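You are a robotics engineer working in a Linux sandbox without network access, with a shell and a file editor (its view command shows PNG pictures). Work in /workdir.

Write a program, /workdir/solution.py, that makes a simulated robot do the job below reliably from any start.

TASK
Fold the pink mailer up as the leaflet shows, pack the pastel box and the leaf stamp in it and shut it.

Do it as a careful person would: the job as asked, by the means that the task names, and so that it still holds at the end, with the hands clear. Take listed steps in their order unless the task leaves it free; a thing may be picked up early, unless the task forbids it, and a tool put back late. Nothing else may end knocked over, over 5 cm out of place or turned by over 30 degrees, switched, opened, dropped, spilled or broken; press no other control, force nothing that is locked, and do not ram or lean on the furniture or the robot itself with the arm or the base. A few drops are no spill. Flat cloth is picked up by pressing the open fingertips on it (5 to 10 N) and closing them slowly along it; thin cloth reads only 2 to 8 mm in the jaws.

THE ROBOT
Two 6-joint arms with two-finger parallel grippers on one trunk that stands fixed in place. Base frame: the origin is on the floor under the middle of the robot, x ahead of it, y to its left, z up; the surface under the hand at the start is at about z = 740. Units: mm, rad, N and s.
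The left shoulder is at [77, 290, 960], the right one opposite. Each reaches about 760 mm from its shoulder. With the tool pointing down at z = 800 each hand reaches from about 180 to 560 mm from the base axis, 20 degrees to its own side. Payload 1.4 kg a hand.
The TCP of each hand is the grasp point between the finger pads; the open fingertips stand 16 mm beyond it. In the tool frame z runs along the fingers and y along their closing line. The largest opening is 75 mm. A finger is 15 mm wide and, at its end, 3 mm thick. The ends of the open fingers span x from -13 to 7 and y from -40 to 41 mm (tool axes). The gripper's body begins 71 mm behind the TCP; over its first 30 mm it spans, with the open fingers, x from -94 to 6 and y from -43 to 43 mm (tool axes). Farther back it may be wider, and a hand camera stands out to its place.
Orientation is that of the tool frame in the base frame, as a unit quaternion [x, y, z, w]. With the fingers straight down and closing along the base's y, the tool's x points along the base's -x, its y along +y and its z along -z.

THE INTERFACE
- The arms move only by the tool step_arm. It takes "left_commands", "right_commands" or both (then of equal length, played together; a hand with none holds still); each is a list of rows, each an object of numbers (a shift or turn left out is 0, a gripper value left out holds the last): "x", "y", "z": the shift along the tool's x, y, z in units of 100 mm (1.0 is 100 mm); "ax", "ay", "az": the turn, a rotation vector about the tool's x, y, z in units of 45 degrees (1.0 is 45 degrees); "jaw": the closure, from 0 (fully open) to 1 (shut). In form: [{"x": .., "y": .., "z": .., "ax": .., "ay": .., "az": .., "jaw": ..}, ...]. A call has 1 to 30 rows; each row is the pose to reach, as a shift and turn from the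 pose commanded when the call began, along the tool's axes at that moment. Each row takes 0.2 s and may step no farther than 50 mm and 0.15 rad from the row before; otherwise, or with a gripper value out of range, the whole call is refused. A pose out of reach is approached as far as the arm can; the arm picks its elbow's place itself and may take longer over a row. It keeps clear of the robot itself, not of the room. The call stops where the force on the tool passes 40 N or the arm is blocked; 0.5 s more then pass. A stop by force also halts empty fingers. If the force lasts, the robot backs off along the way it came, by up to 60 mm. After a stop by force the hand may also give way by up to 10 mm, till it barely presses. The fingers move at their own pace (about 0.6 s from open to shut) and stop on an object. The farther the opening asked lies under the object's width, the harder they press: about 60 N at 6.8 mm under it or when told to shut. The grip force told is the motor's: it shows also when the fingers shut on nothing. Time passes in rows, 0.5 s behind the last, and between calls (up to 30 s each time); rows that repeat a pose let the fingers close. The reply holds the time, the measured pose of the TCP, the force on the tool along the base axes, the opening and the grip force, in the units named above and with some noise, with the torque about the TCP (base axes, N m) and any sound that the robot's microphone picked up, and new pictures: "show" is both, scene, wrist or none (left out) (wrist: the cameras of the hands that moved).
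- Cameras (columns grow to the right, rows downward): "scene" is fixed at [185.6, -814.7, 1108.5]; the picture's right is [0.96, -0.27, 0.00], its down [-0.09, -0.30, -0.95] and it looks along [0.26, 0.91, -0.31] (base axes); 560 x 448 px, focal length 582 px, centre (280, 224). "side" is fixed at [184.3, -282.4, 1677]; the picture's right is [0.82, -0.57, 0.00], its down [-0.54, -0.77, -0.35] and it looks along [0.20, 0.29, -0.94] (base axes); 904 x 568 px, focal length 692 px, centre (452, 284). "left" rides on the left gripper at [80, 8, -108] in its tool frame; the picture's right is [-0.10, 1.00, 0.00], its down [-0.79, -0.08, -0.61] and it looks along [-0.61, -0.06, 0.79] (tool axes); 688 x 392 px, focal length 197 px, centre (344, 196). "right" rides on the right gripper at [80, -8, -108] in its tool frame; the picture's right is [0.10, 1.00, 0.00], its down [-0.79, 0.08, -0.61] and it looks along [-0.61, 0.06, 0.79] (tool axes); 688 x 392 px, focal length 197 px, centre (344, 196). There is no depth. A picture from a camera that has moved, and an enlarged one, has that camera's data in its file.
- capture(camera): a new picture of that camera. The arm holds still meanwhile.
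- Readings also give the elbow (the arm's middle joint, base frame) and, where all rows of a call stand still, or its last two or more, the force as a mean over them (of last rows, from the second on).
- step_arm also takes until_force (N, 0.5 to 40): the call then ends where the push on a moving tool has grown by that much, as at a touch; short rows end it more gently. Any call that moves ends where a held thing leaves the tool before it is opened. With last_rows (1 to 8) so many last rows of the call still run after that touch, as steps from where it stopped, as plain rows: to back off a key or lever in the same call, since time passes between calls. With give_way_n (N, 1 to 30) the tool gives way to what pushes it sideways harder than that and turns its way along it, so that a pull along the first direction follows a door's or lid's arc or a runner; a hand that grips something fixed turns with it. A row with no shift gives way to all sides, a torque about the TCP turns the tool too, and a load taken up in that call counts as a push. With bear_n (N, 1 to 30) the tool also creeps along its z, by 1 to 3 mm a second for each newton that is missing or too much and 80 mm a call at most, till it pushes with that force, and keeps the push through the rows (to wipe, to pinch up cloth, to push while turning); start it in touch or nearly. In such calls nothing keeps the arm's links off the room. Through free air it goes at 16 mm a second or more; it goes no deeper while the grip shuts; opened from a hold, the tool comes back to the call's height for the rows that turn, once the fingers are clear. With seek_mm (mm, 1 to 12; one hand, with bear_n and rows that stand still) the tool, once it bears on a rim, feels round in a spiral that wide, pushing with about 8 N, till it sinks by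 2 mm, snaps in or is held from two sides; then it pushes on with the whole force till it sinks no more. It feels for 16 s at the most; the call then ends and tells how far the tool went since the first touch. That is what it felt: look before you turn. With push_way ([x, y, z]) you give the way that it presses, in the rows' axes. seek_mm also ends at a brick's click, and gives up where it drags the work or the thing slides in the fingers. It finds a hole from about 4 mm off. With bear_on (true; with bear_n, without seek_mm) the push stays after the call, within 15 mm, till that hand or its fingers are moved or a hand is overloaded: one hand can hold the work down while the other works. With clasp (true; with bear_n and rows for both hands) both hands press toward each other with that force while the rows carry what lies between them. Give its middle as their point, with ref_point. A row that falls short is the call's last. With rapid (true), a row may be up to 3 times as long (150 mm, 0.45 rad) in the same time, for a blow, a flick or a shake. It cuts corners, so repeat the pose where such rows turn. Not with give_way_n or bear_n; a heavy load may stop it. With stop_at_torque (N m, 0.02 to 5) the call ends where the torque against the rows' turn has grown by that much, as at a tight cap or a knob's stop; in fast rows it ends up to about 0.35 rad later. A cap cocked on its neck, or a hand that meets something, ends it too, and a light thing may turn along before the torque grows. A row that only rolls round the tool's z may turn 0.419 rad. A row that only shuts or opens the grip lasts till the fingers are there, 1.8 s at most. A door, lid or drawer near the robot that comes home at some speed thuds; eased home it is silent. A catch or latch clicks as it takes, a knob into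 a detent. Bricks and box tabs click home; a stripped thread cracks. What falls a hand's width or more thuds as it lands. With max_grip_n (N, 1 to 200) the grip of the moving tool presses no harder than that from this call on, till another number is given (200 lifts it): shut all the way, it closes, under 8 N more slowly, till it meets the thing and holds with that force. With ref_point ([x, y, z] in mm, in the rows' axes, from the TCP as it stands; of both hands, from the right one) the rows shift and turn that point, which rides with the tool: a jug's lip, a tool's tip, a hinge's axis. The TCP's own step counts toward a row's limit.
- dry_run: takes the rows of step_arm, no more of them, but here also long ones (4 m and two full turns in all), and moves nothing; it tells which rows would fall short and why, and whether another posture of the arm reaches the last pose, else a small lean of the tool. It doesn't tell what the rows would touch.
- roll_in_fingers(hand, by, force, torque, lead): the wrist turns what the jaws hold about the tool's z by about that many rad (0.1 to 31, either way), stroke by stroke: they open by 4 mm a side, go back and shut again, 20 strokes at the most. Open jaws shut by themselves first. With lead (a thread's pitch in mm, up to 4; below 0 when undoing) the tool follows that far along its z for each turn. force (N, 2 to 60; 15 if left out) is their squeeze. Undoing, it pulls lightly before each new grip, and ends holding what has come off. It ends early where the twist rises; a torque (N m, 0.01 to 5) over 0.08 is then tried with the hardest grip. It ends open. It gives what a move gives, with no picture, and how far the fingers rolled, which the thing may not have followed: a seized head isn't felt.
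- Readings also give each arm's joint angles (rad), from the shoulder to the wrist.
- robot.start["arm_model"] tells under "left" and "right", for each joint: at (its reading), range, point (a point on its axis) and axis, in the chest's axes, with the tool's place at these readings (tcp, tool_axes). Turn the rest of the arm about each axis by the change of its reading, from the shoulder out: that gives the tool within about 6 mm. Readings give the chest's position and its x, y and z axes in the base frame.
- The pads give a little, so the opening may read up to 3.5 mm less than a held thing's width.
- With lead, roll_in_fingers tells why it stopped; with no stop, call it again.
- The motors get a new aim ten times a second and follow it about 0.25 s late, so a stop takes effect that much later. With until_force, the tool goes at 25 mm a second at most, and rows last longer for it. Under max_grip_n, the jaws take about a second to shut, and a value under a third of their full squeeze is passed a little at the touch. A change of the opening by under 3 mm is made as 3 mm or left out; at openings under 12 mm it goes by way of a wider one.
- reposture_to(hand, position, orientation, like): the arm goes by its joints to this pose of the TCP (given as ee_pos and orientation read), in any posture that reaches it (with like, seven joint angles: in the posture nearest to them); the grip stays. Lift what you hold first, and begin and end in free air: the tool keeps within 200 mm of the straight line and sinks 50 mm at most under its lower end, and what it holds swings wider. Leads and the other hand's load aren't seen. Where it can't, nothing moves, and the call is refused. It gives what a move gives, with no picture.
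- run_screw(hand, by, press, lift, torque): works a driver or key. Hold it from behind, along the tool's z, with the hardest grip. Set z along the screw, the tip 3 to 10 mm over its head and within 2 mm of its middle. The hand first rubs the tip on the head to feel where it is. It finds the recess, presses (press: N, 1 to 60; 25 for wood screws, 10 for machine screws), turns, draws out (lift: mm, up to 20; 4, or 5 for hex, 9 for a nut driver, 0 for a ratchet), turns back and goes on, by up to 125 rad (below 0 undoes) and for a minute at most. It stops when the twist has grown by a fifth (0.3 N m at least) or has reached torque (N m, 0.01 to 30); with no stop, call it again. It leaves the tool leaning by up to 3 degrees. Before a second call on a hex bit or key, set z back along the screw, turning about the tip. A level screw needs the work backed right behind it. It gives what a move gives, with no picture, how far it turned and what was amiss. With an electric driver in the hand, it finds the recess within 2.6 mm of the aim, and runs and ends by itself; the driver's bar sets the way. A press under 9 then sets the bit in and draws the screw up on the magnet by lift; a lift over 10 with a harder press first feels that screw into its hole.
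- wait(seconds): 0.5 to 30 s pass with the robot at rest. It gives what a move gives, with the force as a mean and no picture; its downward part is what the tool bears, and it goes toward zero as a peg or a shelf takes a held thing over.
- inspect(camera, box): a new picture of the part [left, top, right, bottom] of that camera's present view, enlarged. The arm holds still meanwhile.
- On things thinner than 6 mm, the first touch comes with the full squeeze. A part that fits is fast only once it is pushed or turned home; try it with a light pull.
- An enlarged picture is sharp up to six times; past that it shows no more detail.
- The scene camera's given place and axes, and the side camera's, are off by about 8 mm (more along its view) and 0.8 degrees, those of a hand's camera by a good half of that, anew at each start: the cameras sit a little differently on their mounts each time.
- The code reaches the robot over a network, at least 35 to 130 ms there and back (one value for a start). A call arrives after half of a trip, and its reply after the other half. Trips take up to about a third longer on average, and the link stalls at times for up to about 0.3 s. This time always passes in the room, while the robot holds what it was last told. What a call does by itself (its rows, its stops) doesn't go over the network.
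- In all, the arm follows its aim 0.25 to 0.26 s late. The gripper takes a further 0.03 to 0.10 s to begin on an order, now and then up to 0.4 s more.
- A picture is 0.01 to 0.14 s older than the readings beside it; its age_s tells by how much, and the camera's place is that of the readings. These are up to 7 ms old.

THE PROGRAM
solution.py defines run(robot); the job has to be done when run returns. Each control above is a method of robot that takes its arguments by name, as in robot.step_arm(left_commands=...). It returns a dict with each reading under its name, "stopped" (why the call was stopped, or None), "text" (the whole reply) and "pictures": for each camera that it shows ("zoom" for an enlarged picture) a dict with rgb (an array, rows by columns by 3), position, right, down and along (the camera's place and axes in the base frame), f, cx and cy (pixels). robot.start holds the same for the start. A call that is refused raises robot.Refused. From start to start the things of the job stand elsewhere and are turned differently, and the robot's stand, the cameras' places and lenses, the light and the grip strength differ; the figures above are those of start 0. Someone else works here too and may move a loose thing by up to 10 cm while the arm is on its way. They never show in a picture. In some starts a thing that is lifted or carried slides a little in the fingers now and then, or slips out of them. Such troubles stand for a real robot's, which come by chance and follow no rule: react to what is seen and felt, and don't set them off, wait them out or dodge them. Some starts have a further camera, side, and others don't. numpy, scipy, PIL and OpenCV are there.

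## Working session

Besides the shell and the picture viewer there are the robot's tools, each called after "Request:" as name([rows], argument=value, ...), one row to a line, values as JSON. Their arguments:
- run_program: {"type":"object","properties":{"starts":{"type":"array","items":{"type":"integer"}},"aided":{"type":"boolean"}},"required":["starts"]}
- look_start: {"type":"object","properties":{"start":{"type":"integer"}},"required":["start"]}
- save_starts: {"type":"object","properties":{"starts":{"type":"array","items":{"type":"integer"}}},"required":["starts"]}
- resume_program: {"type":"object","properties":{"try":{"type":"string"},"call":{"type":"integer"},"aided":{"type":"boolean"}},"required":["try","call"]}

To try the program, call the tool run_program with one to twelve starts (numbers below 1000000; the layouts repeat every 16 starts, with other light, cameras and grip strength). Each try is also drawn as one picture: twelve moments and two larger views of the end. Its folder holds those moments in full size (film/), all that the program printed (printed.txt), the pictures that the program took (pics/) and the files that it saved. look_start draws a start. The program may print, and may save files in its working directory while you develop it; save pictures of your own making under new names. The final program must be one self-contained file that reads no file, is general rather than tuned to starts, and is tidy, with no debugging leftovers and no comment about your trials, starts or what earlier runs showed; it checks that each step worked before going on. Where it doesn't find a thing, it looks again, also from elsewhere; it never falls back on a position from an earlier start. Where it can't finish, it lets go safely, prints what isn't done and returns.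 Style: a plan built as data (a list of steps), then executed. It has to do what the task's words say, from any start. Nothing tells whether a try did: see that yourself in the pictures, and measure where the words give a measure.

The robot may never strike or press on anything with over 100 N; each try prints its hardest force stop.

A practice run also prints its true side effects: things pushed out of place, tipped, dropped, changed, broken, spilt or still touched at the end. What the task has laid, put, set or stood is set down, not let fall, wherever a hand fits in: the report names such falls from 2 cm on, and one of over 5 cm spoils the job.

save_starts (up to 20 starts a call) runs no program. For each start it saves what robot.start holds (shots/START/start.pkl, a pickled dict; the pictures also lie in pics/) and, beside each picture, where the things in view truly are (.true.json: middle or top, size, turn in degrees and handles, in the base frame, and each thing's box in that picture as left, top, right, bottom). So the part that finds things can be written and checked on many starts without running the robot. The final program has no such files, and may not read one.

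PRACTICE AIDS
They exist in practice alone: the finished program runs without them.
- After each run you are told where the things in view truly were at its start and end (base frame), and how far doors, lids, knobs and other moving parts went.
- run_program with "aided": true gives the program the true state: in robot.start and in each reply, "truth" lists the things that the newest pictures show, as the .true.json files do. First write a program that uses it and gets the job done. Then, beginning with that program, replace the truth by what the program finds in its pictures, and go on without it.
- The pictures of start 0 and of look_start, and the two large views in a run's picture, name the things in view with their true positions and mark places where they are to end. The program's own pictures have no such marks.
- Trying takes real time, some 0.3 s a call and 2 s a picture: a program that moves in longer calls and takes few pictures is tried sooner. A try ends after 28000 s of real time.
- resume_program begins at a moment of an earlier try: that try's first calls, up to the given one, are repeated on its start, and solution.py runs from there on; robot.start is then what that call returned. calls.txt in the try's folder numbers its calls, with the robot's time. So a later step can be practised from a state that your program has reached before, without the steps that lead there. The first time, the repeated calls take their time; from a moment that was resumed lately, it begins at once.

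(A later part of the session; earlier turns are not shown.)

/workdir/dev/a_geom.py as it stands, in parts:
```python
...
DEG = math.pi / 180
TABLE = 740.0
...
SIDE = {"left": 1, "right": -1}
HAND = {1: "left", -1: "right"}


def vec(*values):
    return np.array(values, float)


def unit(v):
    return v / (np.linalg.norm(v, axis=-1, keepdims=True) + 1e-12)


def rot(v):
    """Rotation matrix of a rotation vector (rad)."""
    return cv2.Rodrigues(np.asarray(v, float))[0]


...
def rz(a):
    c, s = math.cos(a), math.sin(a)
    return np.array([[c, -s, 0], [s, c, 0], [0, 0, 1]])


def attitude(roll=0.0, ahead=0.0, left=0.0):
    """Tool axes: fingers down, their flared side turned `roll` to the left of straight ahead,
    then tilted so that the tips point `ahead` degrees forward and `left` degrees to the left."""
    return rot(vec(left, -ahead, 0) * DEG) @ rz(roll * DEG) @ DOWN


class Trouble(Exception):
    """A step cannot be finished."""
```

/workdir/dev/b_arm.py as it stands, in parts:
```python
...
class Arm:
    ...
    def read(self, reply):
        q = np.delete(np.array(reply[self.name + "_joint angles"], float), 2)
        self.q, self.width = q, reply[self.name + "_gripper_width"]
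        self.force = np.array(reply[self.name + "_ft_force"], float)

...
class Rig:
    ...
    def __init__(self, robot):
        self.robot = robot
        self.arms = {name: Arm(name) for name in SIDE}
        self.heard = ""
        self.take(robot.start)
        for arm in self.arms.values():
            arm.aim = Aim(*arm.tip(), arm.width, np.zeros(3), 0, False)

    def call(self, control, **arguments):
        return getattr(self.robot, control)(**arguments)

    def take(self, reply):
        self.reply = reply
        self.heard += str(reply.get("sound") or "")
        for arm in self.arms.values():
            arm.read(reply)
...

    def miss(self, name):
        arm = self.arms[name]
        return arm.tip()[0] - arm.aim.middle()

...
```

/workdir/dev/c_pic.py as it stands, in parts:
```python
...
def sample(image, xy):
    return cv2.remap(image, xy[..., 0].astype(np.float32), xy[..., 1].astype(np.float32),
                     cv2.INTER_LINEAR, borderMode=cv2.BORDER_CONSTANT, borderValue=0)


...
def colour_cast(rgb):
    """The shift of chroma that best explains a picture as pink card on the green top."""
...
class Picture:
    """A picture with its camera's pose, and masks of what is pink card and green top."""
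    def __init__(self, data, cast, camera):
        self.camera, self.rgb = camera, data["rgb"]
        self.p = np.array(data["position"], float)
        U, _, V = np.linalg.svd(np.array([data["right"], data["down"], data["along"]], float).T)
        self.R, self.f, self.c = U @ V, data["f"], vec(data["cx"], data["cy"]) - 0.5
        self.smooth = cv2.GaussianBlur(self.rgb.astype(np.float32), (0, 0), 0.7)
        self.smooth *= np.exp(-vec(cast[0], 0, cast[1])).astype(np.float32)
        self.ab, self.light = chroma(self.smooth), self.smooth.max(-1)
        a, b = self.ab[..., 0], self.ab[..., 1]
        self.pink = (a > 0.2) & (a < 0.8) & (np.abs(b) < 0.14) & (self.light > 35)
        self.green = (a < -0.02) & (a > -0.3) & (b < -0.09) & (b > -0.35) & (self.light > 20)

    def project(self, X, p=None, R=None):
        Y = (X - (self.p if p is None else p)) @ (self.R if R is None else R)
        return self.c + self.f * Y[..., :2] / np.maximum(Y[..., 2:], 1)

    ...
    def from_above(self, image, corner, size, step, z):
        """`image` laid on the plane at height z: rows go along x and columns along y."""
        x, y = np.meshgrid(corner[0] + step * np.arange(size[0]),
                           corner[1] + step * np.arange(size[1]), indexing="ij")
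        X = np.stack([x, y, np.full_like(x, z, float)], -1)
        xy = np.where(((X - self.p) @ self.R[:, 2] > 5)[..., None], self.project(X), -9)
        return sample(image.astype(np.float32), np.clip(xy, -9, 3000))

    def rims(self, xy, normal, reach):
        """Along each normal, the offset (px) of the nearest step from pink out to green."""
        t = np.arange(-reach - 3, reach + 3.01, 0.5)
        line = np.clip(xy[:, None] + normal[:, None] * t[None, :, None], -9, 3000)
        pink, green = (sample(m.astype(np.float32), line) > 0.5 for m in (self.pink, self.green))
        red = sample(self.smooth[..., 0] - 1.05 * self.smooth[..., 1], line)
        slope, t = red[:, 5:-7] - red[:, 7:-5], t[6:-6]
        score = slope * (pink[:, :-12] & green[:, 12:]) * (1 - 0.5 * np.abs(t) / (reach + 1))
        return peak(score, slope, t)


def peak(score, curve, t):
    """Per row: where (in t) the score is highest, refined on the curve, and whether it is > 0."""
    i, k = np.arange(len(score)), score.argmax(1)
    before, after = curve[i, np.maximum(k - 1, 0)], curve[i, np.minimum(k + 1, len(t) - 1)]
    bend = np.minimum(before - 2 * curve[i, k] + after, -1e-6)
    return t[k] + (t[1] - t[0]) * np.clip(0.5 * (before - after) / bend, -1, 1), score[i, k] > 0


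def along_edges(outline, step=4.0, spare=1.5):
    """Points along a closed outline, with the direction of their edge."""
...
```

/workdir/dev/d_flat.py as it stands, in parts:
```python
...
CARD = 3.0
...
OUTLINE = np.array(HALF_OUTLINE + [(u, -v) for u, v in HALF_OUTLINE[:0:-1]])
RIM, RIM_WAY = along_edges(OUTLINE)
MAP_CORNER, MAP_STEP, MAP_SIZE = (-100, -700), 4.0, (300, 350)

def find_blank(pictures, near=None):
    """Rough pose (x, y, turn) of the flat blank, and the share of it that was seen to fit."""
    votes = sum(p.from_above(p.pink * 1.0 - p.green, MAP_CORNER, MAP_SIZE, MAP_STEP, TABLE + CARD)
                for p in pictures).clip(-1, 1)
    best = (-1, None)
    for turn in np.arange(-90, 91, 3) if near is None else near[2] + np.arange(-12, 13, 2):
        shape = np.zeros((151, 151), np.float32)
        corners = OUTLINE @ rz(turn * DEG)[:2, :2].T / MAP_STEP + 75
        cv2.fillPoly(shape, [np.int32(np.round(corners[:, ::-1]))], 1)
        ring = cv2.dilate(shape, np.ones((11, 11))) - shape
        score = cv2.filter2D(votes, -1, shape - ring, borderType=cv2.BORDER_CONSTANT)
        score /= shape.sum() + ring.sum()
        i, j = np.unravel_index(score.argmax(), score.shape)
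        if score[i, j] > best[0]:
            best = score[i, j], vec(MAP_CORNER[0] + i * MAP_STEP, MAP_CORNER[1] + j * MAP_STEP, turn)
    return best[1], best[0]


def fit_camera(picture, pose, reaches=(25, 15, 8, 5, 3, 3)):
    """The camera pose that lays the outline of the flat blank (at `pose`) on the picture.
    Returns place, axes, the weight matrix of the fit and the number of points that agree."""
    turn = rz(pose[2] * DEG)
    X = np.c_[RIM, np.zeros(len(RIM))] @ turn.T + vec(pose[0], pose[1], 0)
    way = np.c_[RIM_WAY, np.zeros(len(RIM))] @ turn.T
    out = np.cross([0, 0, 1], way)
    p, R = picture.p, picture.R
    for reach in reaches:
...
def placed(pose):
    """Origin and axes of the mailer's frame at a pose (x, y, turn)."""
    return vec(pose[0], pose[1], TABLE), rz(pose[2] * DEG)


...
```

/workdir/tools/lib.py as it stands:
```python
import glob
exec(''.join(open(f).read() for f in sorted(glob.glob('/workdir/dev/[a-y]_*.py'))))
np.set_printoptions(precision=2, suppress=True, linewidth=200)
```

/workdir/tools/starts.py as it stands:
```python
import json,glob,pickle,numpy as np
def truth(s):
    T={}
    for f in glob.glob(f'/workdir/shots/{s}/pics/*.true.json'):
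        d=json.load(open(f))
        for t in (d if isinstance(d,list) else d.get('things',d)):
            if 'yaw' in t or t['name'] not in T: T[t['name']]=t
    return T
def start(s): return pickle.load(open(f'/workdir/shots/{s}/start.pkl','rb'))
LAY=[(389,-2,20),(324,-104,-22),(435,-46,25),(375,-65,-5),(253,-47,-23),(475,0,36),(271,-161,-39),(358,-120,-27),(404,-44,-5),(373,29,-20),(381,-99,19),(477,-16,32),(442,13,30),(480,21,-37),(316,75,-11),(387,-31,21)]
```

View /workdir/v/a.png

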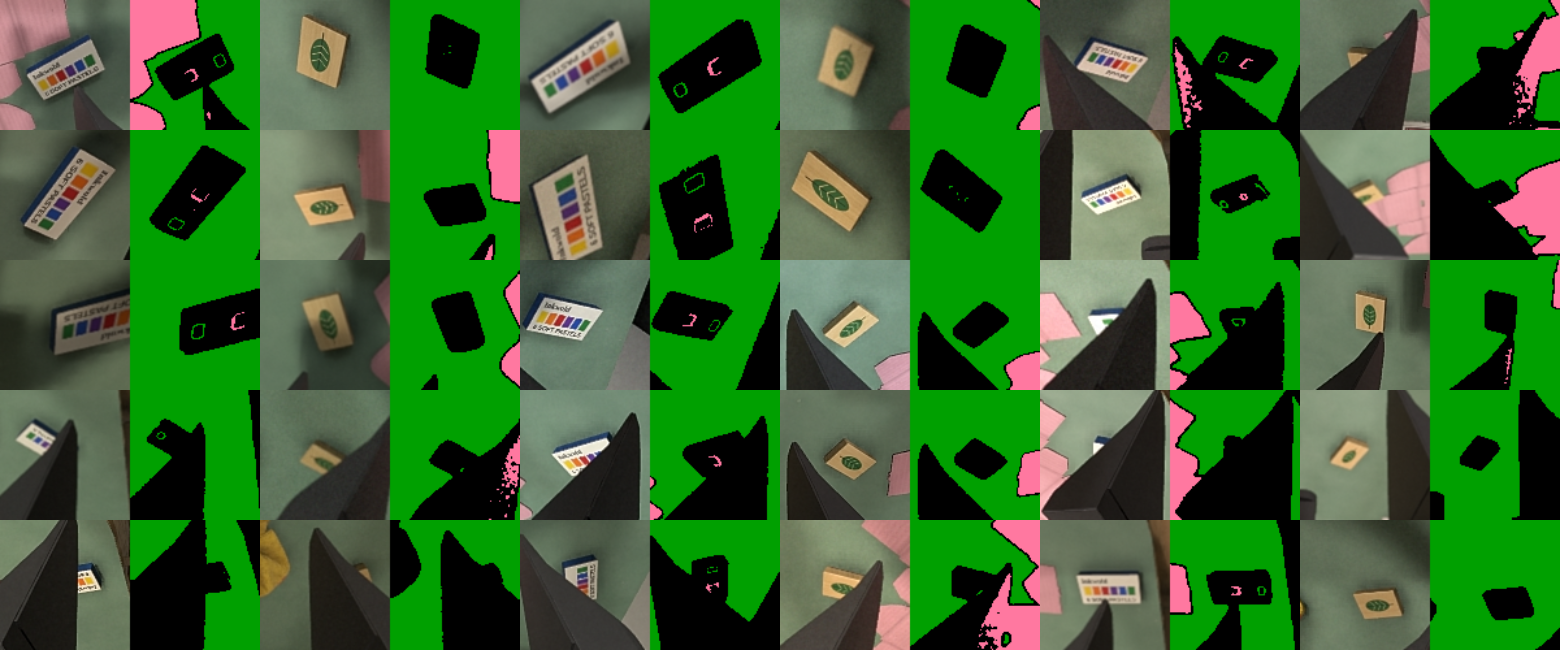

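```bash
cd /workdir; python3 - <<'E'
import sys; sys.path.append('tools')
from starts import *
exec(open('tools/lib.py').read())
for s in range(0,16):
    T=truth(s); S=start(s); out=[]
    for n in ('pastel box','leaf stamp'):
        c='left' if n[0]=='p' else 'right'
        P=Picture(S['pictures'][c],colour_cast(S['pictures'][c]['rgb']),c)
        x,y=np.clip(P.project(np.array(T[n]['centre'])),50,[688-50,392-50]).astype(int)
        w=np.s_[y-45:y+45,x-45:x+45]; g=np.median(P.light[w][P.green[w]]); o=~(P.green[w]|P.pink[w]); ab=P.ab[w]; L=P.light[w]/g
        if n[0]=='l': m=o&(L>1)&(ab[...,1]<-.2); out+=[int(g),'tan',m.sum(),np.percentile(ab[m],[15,85],axis=0).T.ravel() if m.any() else '',round(np.median(L[m]),2) if m.any() else '']
        else:
            m=o&(L>1.1)&(abs(ab).max(-1)<.25); out+=[int(g),'white',m.sum(),np.median(ab[m],0) if m.any() else '',round(np.median(L[m]),2) if m.any() else '']
            m=o&(ab[...,1]>.3); out+=['blue',m.sum(),np.median(ab[m],0) if m.any() else '']
    print(s,*out)
E
```

```text
0 84 white 1165 [ 0.06 -0.11] 1.71 blue 197 [-0.35  0.42] 118 tan 1203 [ 0.14  0.21 -0.41 -0.35] 1.57
1 98 white 1717 [ 0.08 -0.12] 1.77 blue 104 [0.28 0.58] 104 tan 1299 [ 0.11  0.21 -0.4  -0.33] 1.59
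2 97 white 1020 [ 0.06 -0.11] 1.73 blue 83 [-0.26  0.38] 115 tan 101 [ 0.13  0.21 -0.42 -0.32] 1.45
3 90 white 1378 [ 0.07 -0.14] 1.58 blue 330 [-0.43  0.43] 139 tan 804 [ 0.13  0.21 -0.41 -0.35] 1.43
4 80 white 2096 [ 0.06 -0.12] 1.96 blue 177 [-0.11  0.62] 96 tan 1665 [ 0.08  0.2  -0.42 -0.34] 1.88
5 157 white 416 [-0.02 -0.05] 1.46 blue 65 [-0.3   0.36] 161 tan 180 [ 0.15  0.21 -0.39 -0.3 ] 1.4
6 75 white 845 [ 0.05 -0.11] 1.25 blue 131 [0.25 0.64] 81 tan 982 [ 0.13  0.2  -0.4  -0.35] 1.52
7 124 white 831 [ 0.07 -0.11] 1.64 blue 148 [-0.43  0.45] 152 tan 574 [ 0.12  0.21 -0.37 -0.31] 1.58
8 174 white 187 [-0.02 -0.04] 1.4 blue 27 [-0.36  0.34] 123 tan 498 [ 0.11  0.21 -0.39 -0.32] 1.53
9 113 white 360 [ 0.06 -0.1 ] 1.7 blue 17 [-0.07  0.41] 113 tan 340 [ 0.12  0.2  -0.42 -0.33] 1.41
10 138 white 436 [ 0.07 -0.11] 1.74 blue 89 [-0.34  0.36] 107 tan 498 [ 0.12  0.21 -0.41 -0.34] 1.56
11 164 white 53 [-0.   -0.07] 1.34 blue 19 [-0.37  0.36] 143 tan 368 [ 0.1   0.19 -0.39 -0.31] 1.44
12 121 white 165 [ 0.07 -0.12] 1.66 blue 31 [-0.44  0.38] 95 tan 686 [ 0.15  0.24 -0.95 -0.52] 1.49
13 100 white 771 [ 0.07 -0.11] 1.38 blue 82 [-0.37  0.38] 128 tan 459 [ 0.11  0.2  -0.41 -0.32] 1.56
14 112 white 873 [ 0.07 -0.12] 1.65 blue 31 [0.25 0.41] 107 tan 540 [ 0.12  0.2  -0.42 -0.34] 1.55
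15 96 white 716 [ 0.07 -0.11] 1.84 blue 85 [-0.33  0.4 ] 138 tan 616 [ 0.14  0.21 -0.42 -0.34] 1.46
```

```bash
cd /workdir; mkdir -p old/dev1 && cp dev/*.py old/dev1/
python3 - <<'E'
s=open('dev/a_geom.py').read()
s=s.replace('''HAND = {1: "left", -1: "right"}
''','''OTHER = {"left": "right", "right": "left"}
UP, ZERO = np.array([0.0, 0.0, 1.0]), np.zeros(3)
''')
s=s.replace('''class Trouble''','''def table_of(keys, *columns):
    """A function that reads each column at a key, in between its rows too."""
    return lambda key: [float(np.interp(key, keys, column)) for column in columns]


class Trouble''')
open('dev/a_geom.py','w').write(s)

s=open('dev/b_arm.py').read()
s=s.replace('''        self.heard = ""
''','''        self.clicks = 0
''')
s=s.replace('''        return getattr(self.robot, control)(**arguments)

    def take(self, reply):
        self.reply = reply
        self.heard += str(reply.get("sound") or "")
''','''        try:
            reply = getattr(self.robot, control)(**arguments)
        except self.robot.Refused as refusal:
            raise Trouble(f"{control} was refused: {refusal}")
        self.clicks += sum("click" in line for line in reply.get("text", "").splitlines() if "heard" in line)
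        return reply

    def take(self, reply):
        self.reply = reply
''')
s=s.replace('''    def miss(self, name):''','''    def wait(self, seconds):
        self.take(self.call("wait", seconds=seconds))

    def miss(self, name):''')
open('dev/b_arm.py','w').write(s)

s=open('dev/c_pic.py').read()
s=s.replace('''    def rims(self, xy, normal, reach):
        """Along each normal, the offset (px) of the nearest step from pink out to green."""
        t = np.arange(-reach - 3, reach + 3.01, 0.5)
        line = np.clip(xy[:, None] + normal[:, None] * t[None, :, None], -9, 3000)
        pink, green = (sample(m.astype(np.float32), line) > 0.5 for m in (self.pink, self.green))
        red = sample(self.smooth[..., 0] - 1.05 * self.smooth[..., 1], line)
        slope, t = red[:, 5:-7] - red[:, 7:-5], t[6:-6]
        score = slope * (pink[:, :-12] & green[:, 12:]) * (1 - 0.5 * np.abs(t) / (reach + 1))
        return peak(score, slope, t)
''','''    def rims(self, xy, normal, reach, card=True):
        """Along each normal, the offset (px) of the nearest step from pink card out to the green
        top, or else from anything else out to either of them."""
        t = np.arange(-reach - 3, reach + 3.01, 0.5)
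        line = np.clip(xy[:, None] + normal[:, None] * t[None, :, None], -9, 3000)
        if card:
            inner, outer, level = self.pink, self.green, self.smooth[..., 0] - 1.05 * self.smooth[..., 1]
        else:
            inner, outer = ~self.ground, self.ground
            level = cv2.GaussianBlur(inner.astype(np.float32), (0, 0), 1.0)
        inner, outer, level = (sample(m.astype(np.float32), line) for m in (inner, outer, level))
        slope, t = level[:, 5:-7] - level[:, 7:-5], t[6:-6]
        score = slope * ((inner[:, :-12] > 0.5) & (outer[:, 12:] > 0.5)) * (1 - 0.5 * np.abs(t) / (reach + 1))
        return peak(score, slope, t)

    def cover(self, body, scale=1):
        """The mask of what a body covers in this picture, `scale` times as fine."""
        mask = np.zeros(np.multiply(self.light.shape, scale), np.uint8)
        for shift, axes, outline, height in body.slabs():
            low, high = (np.int32(8 * scale * np.clip(self.project(
                shift + outline @ axes[:, :2].T + z * axes[:, 2]), -3000, 3000)) for z in (0, height))
            for face in [low, high, *np.stack([low, np.roll(low, 1, 0), np.roll(high, 1, 0), high], 1)]:
                cv2.fillPoly(mask, [face], 1, shift=3)
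        return mask
''')
s=s.replace('''(self.light > 20)
''','''(self.light > 20)
        self.ground = self.pink | self.green
''')
s+='''def fit_outline(pictures, make, start, spread, card=True, reaches=(10, 6, 4, 3, 3)):
    """The numbers x for which the body make(x) has the outline seen in the pictures, starting
    from `start`, which is good to about `spread`. Also gives how many outline points agree."""
    x, agree = np.array(start, float), 0
    for reach in reaches:
        body = make(x)
        X, way = body.edges()
        matches = []
        for picture in pictures:
            xy = picture.project(X)
            normal = unit(picture.project(X + way) - xy) @ [[0, -1], [1, 0]]
            mask = picture.cover(body, 3)
            free = [(sample(mask, 3 * np.clip(xy[:, None] + k * normal[:, None] * vec(0.8, 2, 3.5)[:, None],
                                              -9, 3000)) == 0).all(1) for k in (1, -1)]
            normal[free[1]] *= -1
            index = np.flatnonzero((free[0] ^ free[1]) & ((X - picture.p) @ picture.R[:, 2] > 30))
            if len(index):
                offset, seen = picture.rims(xy[index], normal[index], reach, card)
                index, offset = index[seen], offset[seen]
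                matches.append((picture, index, normal[index], (xy[index] * normal[index]).sum(1) + offset))
        if sum(len(match[1]) for match in matches) < 12:
            return x, 0

        def gaps(x):
            X = make(x).edges()[0]
            return np.concatenate([(p.project(X[i]) * n).sum(1) - found for p, i, n, found in matches])

        r = gaps(x)
        J = np.array([gaps(x + 0.05 * e) - r for e in np.eye(len(x))]).T / 0.05
        prior, change = np.diag(4 / np.square(spread)), np.zeros(len(x))
        for _ in range(5):
            weight = 1 / (1 + ((r + J @ change) / max(0.8, reach / 4)) ** 2)
            change = -np.linalg.solve(J.T @ (J * weight[:, None]) + prior,
                                      J.T @ (weight * r) + prior @ (x - start))
        x, agree = x + change, int((np.abs(r + J @ change) < 1.5).sum())
    return x, agree


def best_match(votes, step, outline, turns, ring):
    """Score, map cell and turn at which an outline has the most votes in it and the fewest in a
    ring round it."""
    half = int((np.linalg.norm(outline, axis=1).max() + ring) / step) + 1
    best = (-1.0, (0, 0), 0.0)
    for turn in turns:
        shape = np.zeros((2 * half + 1,) * 2, np.float32)
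        corners = outline @ rz(turn * DEG)[:2, :2].T / step + half
        cv2.fillPoly(shape, [np.int32(np.round(corners[:, ::-1]))], 1)
        wider = cv2.dilate(shape, np.ones((2 * round(ring / step) + 1,) * 2))
        score = cv2.filter2D(votes, -1, 2 * shape - wider, borderType=cv2.BORDER_CONSTANT) / wider.sum()
        if score.max() > best[0]:
            best = score.max(), np.unravel_index(score.argmax(), score.shape), turn
    return best


'''
open('dev/c_pic.py','w').write(s)

s=open('dev/d_flat.py').read()
a=s.index('    best = (-1, None)'); b=s.index('def fit_camera')
s=s[:a]+'''    turns = np.arange(-90, 91, 3) if near is None else near[2] + np.arange(-12, 13, 2)
    share, cell, turn = best_match(votes, MAP_STEP, OUTLINE, turns, 20)
    return vec(*(MAP_CORNER + MAP_STEP * np.array(cell)), turn), share


'''+s[b:]
s=s.replace("(-100, -700), 4.0, (300, 350)","vec(-100, -700), 4.0, (300, 350)")
open('dev/d_flat.py','w').write(s)
E
cat > dev/e_model.py <<'E'
# ----------------------------------------------------------------------------------------------
# The mailer as hinged panels
# ----------------------------------------------------------------------------------------------
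def mirrored(half):
    return half + [(u, -v) for u, v in half[::-1]]


def list_panels():
    """Name: (parent, a point of the hinge, the way out from it, outline), all as on the flat blank."""
    panels = {
        "floor": (None, (0, 0), (1, 0), mirrored([(-51.6, 88.3), (51.6, 88.3)])),
        "front": ("floor", (-51.6, 0), (-1, 0), mirrored(
            [(-102, 2.5), (-107.2, 9.5), (-112.5, 11), (-112.5, 85.6), (-51.6, 85.6)])),
        "back": ("floor", (51.6, 0), (1, 0), mirrored([(51.6, 85.6), (112.4, 85.6)])),
        "lid": ("back", (112.4, 0), (1, 0), mirrored([(112.4, 78), (212.2, 78)])),
        "tuck": ("lid", (212.2, 0), (1, 0), mirrored(
            [(212.2, 73), (245, 73), (253.5, 71.3), (260.7, 66.5), (265.5, 59.4), (267.2, 51)]))}
    ear = [(54.8, 85), (54.8, 130), (58, 133), (95, 133), (109, 108), (110.7, 85)]
    for hand, s in SIDE.items():
        for name, parent, v, outline in (
                ("front ear", "front", 85, [(-u, v) for u, v in ear]),
                ("back ear", "back", 85, ear),
                ("wing", "lid", 77, [(115, 77), (116.5, 88), (122, 100), (131, 110), (143, 120),
                                     (157.5, 129.5), (188, 129.5), (206, 77)]),
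                ("outer wall", "floor", 88.3, [(-53, 88.3), (-53, 149.3), (53, 149.3), (53, 88.3)]),
                ("wall top", hand + " outer wall", 149.3, [(-49, 149.3), (-49, 156.1), (49, 156.1), (49, 149.3)]),
                ("inner wall", hand + " wall top", 156.1, [(-49, 156.1), (-46, 215.7), (-9.5, 215.7), (-8, 218.5),
                                                           (8, 218.5), (9.5, 215.7), (46, 215.7), (49, 156.1)])):
            panels[f"{hand} {name}"] = (parent, (np.mean(outline, 0)[0], s * v), (0, s),
                                        [(u, s * v) for u, v in outline])
    return {name: (*panel[:3], np.array(panel[3], float)) for name, panel in panels.items()}


PANELS = list_panels()
PANEL_EDGES = {name: along_edges(panel[3], 5.0) for name, panel in PANELS.items()}


class Mailer:
    """Where the mailer stands (x, y, turn) and how far each panel is folded."""

    def __init__(self, pose, folds=None):
        self.pose = np.array(pose, float)
        self.folds = {name: 0.0 for name in PANELS if name != "floor"} | (folds or {})
        self.origin, self.axes = placed(self.pose)
        self.frames = {"floor": (self.origin, self.axes)}

    def folded(self, folds):
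        return Mailer(self.pose, self.folds | folds)

    def frame(self, name):
        """Shift and turn that take a point of the flat blank to where its panel has it now."""
        if name not in self.frames:
            parent, hinge, out, _ = PANELS[name]
            shift, axes = self.frame(parent)
            pivot, turn = vec(*hinge, CARD / 2), rot(vec(out[1], -out[0], 0) * self.folds[name] * DEG)
            self.frames[name] = shift + axes @ (pivot - turn @ pivot), axes @ turn
        return self.frames[name]

    def at(self, u, v, z, panel="floor"):
        shift, axes = self.frame(panel)
        return shift + axes @ vec(u, v, z)

    def way(self, u, v, z, panel="floor"):
        return self.frame(panel)[1] @ vec(u, v, z)

    def local(self, point):
        return (point - self.origin) @ self.axes

    def turned(self, roll=0.0, ahead=0.0, left=0.0):
        return self.axes @ attitude(roll, ahead, left)

    def slabs(self):
        return [(*self.frame(name), panel[3], CARD) for name, panel in PANELS.items()]

    def edges(self):
        rows = [(shift + points @ axes[:, :2].T + z * axes[:, 2], ways @ axes[:, :2].T)
                for name, (points, ways) in PANEL_EDGES.items()
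                for shift, axes in [self.frame(name)] for z in (0.3, CARD - 0.3)]
        return [np.concatenate(column) for column in zip(*rows)]


def hangs_on(name, hinges):
    return name is not None and (name in hinges or hangs_on(PANELS[name][0], hinges))


def search_pose(pictures, box, loose, reach):
    """The pose within `reach` at which most of the panels that don't hang on a `loose` hinge are
    seen as pink."""
    points = np.concatenate([
        [box.local(box.at(*(0.9 * point + 0.1 * PANELS[name][3].mean(0)), CARD / 2, name)) for point in points[::3]]
        for name, (points, _) in PANEL_EDGES.items() if not hangs_on(name, loose)])
    best = box.pose
    for span, turn, count in ((reach, min(reach / 2, 36), 21), (reach / 7, 4, 9)):
        steps = np.linspace(-1, 1, count)
        shifts = np.stack(np.meshgrid(steps, steps, [0.0]), -1).reshape(-1, 3) * span
        scored = []
        for angle in best[2] + turn * steps[::2]:
            X = (points @ rz(angle * DEG).T + vec(*best[:2], TABLE))[None] + shifts[:, None]
            score = sum(sample(p.pink - 2 * p.green.astype(np.float32), np.clip(p.project(X), -9, 3000)).mean(1)
                        for p in pictures) / len(pictures)
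            score -= 2e-4 * (np.linalg.norm(shifts[:, :2] + best[:2] - box.pose[:2], axis=1) + abs(angle - box.pose[2]))
            scored.append((score.max(), *(best[:2] + shifts[score.argmax(), :2]), angle))
        best = vec(*max(scored)[1:])
    return best


def mismatch(pictures, box):
    """How badly a state of the mailer fits the pictures; only differences count."""
    total = 0.0
    for p in pictures:
        mask = p.cover(box) > 0
        pixel = (np.linalg.norm(box.origin - p.p) / p.f) ** 2
        total += pixel * (0.2 * mask.sum() + 0.8 * p.green[mask].sum() - 1.2 * p.pink[mask].sum())
    return total / len(pictures)


def fit_mailer(pictures, box, choices, reach):
    """The mailer's state from pictures, starting from `box`. `choices` holds lists of folds, of
    each of which one is the case. Gives None unless the result fits well."""
    def refine(box, spreads):
        names = list(spreads)

        def make(x):
            return Mailer(x[:3], box.folds | dict(zip(names, x[3:])))
        x, agree = fit_outline(pictures, make, np.r_[box.pose, [box.folds[n] for n in names]],
                               np.r_[20, 20, 10, list(spreads.values())])
        return make(x), agree

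    loose = {name for options in choices for name in options[0]}
    box = Mailer(search_pose(pictures, box, loose, reach), box.folds)
    for _ in range(2 if choices else 1):
        for options in choices:
            box = min((box.folded(folds) for folds in [{}, *options]), key=lambda other: (
                mismatch(pictures, other) + 0.6 * sum(abs(other.folds[n] - box.folds[n]) for n in options[0])))
        box, agree = refine(box, {n: 6.0 if n in loose else 2.0 for n, angle in box.folds.items()
                                  if n in loose or hangs_on(n, {k for k, a in box.folds.items() if abs(a) > 5})})
    inside = [(p, cv2.erode(p.cover(box), np.ones((5, 5))) > 0) for p in pictures]
    pink, green = (sum(getattr(p, colour)[mask].sum() for p, mask in inside) for colour in ("pink", "green"))
    return box if agree > 60 and green < 0.05 * pink else None


E
cat > dev/f_things.py <<'E'
# ----------------------------------------------------------------------------------------------
# The things to pack, and the free part of the table
# ----------------------------------------------------------------------------------------------
SIZES = {"pastel box": (96, 52, 18), "leaf stamp": (62, 44, 18)}


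def rectangle(length, width):
    return np.array([(-1, -1), (-1, 1), (1, 1), (1, -1)]) * (length / 2, width / 2)


class Thing:
    """A block with its middle at (x, y), its length turned by `turn` and its foot at height z."""

    def __init__(self, name, pose, z=TABLE):
        self.name, self.pose, self.z = name, np.array(pose, float), z
        self.length, self.width, self.height = SIZES[name]
        self.outline = rectangle(self.length, self.width)
        self.foot, self.axes = vec(*pose[:2], z), rz(pose[2] * DEG)

    def slabs(self):
        return [(self.foot, self.axes, self.outline, self.height)]

    def edges(self):
        points, ways = along_edges(self.outline, 3.0)
        X = [np.c_[points, np.full(len(points), z)] for z in (0, self.height)]
        X += [np.c_[self.outline, np.full(4, z)] for z in np.arange(3, self.height - 2, 3)]
        way = [np.c_[ways, np.zeros(len(ways))]] * 2 + [np.tile(UP, (4, 1))] * (len(X) - 2)
        return self.foot + np.concatenate(X) @ self.axes.T, np.concatenate(way) @ self.axes.T


def colours_of(name, picture):
    """Masks of the colours of a thing's top: all of them, and the one that marks it out."""
    a, b = picture.ab[..., 0], picture.ab[..., 1]
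    bright = picture.light > 0.7 * np.median(picture.light[picture.ground]) if picture.ground.any() else a > 9
    if name == "leaf stamp":
        tan = (a > 0.04) & (a < 0.5) & (b > -0.56) & (b < -0.24) & (picture.light > 40)
        return tan, (a < -0.15) & (b < -0.1) & ~picture.green | tan
    blue = (b > 0.22) & (picture.light > 30)
    return ~picture.ground & (bright | blue), blue


def find_thing(name, pictures, z=TABLE, near=None, reach=0.0):
    """A thing standing at height z, anywhere or within `reach` of a point; None if it isn't seen."""
    length, width, height = SIZES[name]
    corner, size, step = (MAP_CORNER, MAP_SIZE, MAP_STEP) if near is None else (
        near[:2] - reach - 80, (int(reach + 80),) * 2, 2.0)
    found = []
    for picture in pictures:
        own, mark = colours_of(name, picture)
        own, mark, ground = (picture.from_above(m, corner, size, step, z + height) for m in (own, mark, picture.ground))
        window = (round(44 / step),) * 2
        votes = own * (cv2.blur(mark, (2 * window[0],) * 2) > 0.02) - ground
        hollow = cv2.dilate((cv2.blur(mark, window) > 0.05).astype(np.uint8), np.ones(window))
        score, cell, turn = best_match(np.where(hollow > 0, votes, np.minimum(votes, 0)), step,
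                                       rectangle(length, width), np.arange(0, 180, 10), 16)
        thing = Thing(name, vec(*(corner + step * np.array(cell)), turn), z)
        inside = picture.cover(thing) > 0
        if score > 0.55 and inside.any() and colours_of(name, picture)[0][inside].mean() > 0.4:
            found.append((score, thing))
    for _, thing in sorted(found, key=lambda match: -match[0]):
        pose, agree = fit_outline(pictures, lambda x: Thing(name, x, z), thing.pose, (20, 20, 20), card=False)
        if agree > 35:
            return Thing(name, pose, z)
    return None


def footprint(shapes, margin=0.0):
    """The cells of the table's map under outlines, each given with its pose (x, y, turn)."""
    cells = np.zeros(MAP_SIZE, np.uint8)
    for outline, pose in shapes:
        corners = (outline @ rz(pose[2] * DEG)[:2, :2].T + pose[:2] - MAP_CORNER) / MAP_STEP
        cv2.fillPoly(cells, [np.int32(np.round(corners[:, ::-1]))], 1)
    return cv2.distanceTransform(1 - cells, cv2.DIST_L2, 3) * MAP_STEP <= margin


def free_table(pictures, shapes):
    """The cells that are seen as green top, or lie under the given outlines."""
    green = np.any([p.from_above(cv2.erode(p.green.astype(np.uint8), np.ones((3, 3))),
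                                 MAP_CORNER, MAP_SIZE, MAP_STEP, TABLE) > 0.9 for p in pictures], 0)
    green = cv2.morphologyEx(green.astype(np.uint8), cv2.MORPH_OPEN, np.ones((3, 3)))
    labels = cv2.connectedComponents(green | footprint(shapes, 14))[1]
    top = labels == np.bincount(labels[green > 0]).argmax()
    hull = np.zeros(MAP_SIZE, np.uint8)
    cv2.fillConvexPoly(hull, cv2.convexHull(cv2.findNonZero(green * top)), 1)
    return (cv2.morphologyEx(top.astype(np.uint8), cv2.MORPH_CLOSE, np.ones((7, 7))) & hull) > 0


E
python3 - <<'E'
import sys,time; sys.path.append('/workdir/tools')
from starts import *
import glob
exec(''.join(open(f).read() for f in sorted(glob.glob('/workdir/dev/[a-f]_*.py'))))
np.set_printoptions(precision=1,suppress=True)
for s in range(16):
    T=truth(s); S=start(s); out=[]; t0=time.time()
    P={c:Picture(d,colour_cast(d['rgb']),c) for c,d in S['pictures'].items()}
    for n in SIZES:
        out.append('|')
        for c in P:
            t=find_thing(n,[P[c]])
            out.append('-' if t is None else f"{c[:2]}:{np.linalg.norm(t.pose[:2]-T[n]['centre'][:2]):.0f},{(t.pose[2]-T[n]['yaw']+90)%180-90:.0f}")
    print(s,*out,round(time.time()-t0,1))
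E
```

```text
0 | - ri:19,-4 le:4,-7 si:7,1 | sc:28,-90 ri:13,-3 le:53,-5 si:2,1 1.5
1 | - ri:31,-4 le:10,-1 si:6,1 | sc:7,1 ri:5,-4 le:25,-90 si:7,1 1.6
2 | sc:15,0 ri:21,1 le:12,1 si:9,1 | sc:4,1 - le:21,3 si:9,1 1.5
3 | sc:10,0 ri:20,1 le:4,-0 - | sc:23,-2 ri:12,1 le:4,-2 si:7,-1 1.7
4 | sc:15,2 ri:16,0 le:25,2 si:5,0 | sc:32,2 ri:15,1 le:50,87 - 1.4
5 | - - le:8,3 si:14,1 | sc:29,-0 - - si:11,-0 1.3
6 | - - le:34,0 - | sc:9,0 ri:6,3 le:51,0 - 1.3
7 | sc:19,-0 - le:40,5 - | sc:41,3 ri:5,-1 le:112,-76 si:10,-1 1.4
8 | - ri:14,-4 - si:7,-1 | sc:22,3 ri:24,-1 le:99,6 si:7,-1 1.4
9 | - ri:14,2 - si:11,-0 | sc:15,-1 ri:5,90 - si:14,-0 1.4
10 | sc:18,0 - le:8,2 si:7,0 | sc:14,1 ri:10,3 - si:15,1 1.4
11 | - ri:94,2 - si:8,-1 | sc:15,0 ri:33,-2 - si:9,-0 1.3
12 | - - - si:16,-1 | sc:14,0 - le:38,1 si:16,1 1.5
13 | sc:7,-1 ri:14,0 le:19,-2 si:5,-0 | - - le:23,-0 si:6,0 1.7
14 | sc:23,-0 ri:32,5 le:10,0 si:17,0 | sc:19,-0 ri:31,5 le:18,-1 si:15,-0 1.9
15 | sc:6,-1 - le:38,3 si:4,2 | sc:6,-4 ri:26,1 le:61,2 si:4,0 2.0
```

```bash
cd /workdir && ls && ls dev tools ex | head -120 && wc -l dev/*
```

```text
build.py
dev
ex
lg
old
pics
runs
shots
solution.py
start0
tools
v
dev:
a_geom.py
b_arm.py
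c_pic.py
d_flat.py
e_model.py
f_things.py
h_job.py
z_dev.py

ex:
1.py
10.py
11.py
12.py
13.py
14.py
15.py
16.py
17.py
18.py
19.py
2.py
20.py
21.py
22.py
23.py
24.py
25.py
26.py
27.py
28.py
29.py
3.py
30.py
31.py
32.py
33.py
34.py
35.py
36.py
37.py
38.py
39.py
4.py
40.py
41.py
42.py
43.py
5.py
6.py
7.py
8.py
9.py

tools:
carve.py
dry.py
geo.py
lib.py
mont.py
opt.py
rect.py
shape.py
show.py
starts.py
summ.py
   66 dev/a_geom.py
  290 dev/b_arm.py
  161 dev/c_pic.py
  131 dev/d_flat.py
  141 dev/e_model.py
   87 dev/f_things.py
  111 dev/h_job.py
  374 dev/z_dev.py
 1361 total
```

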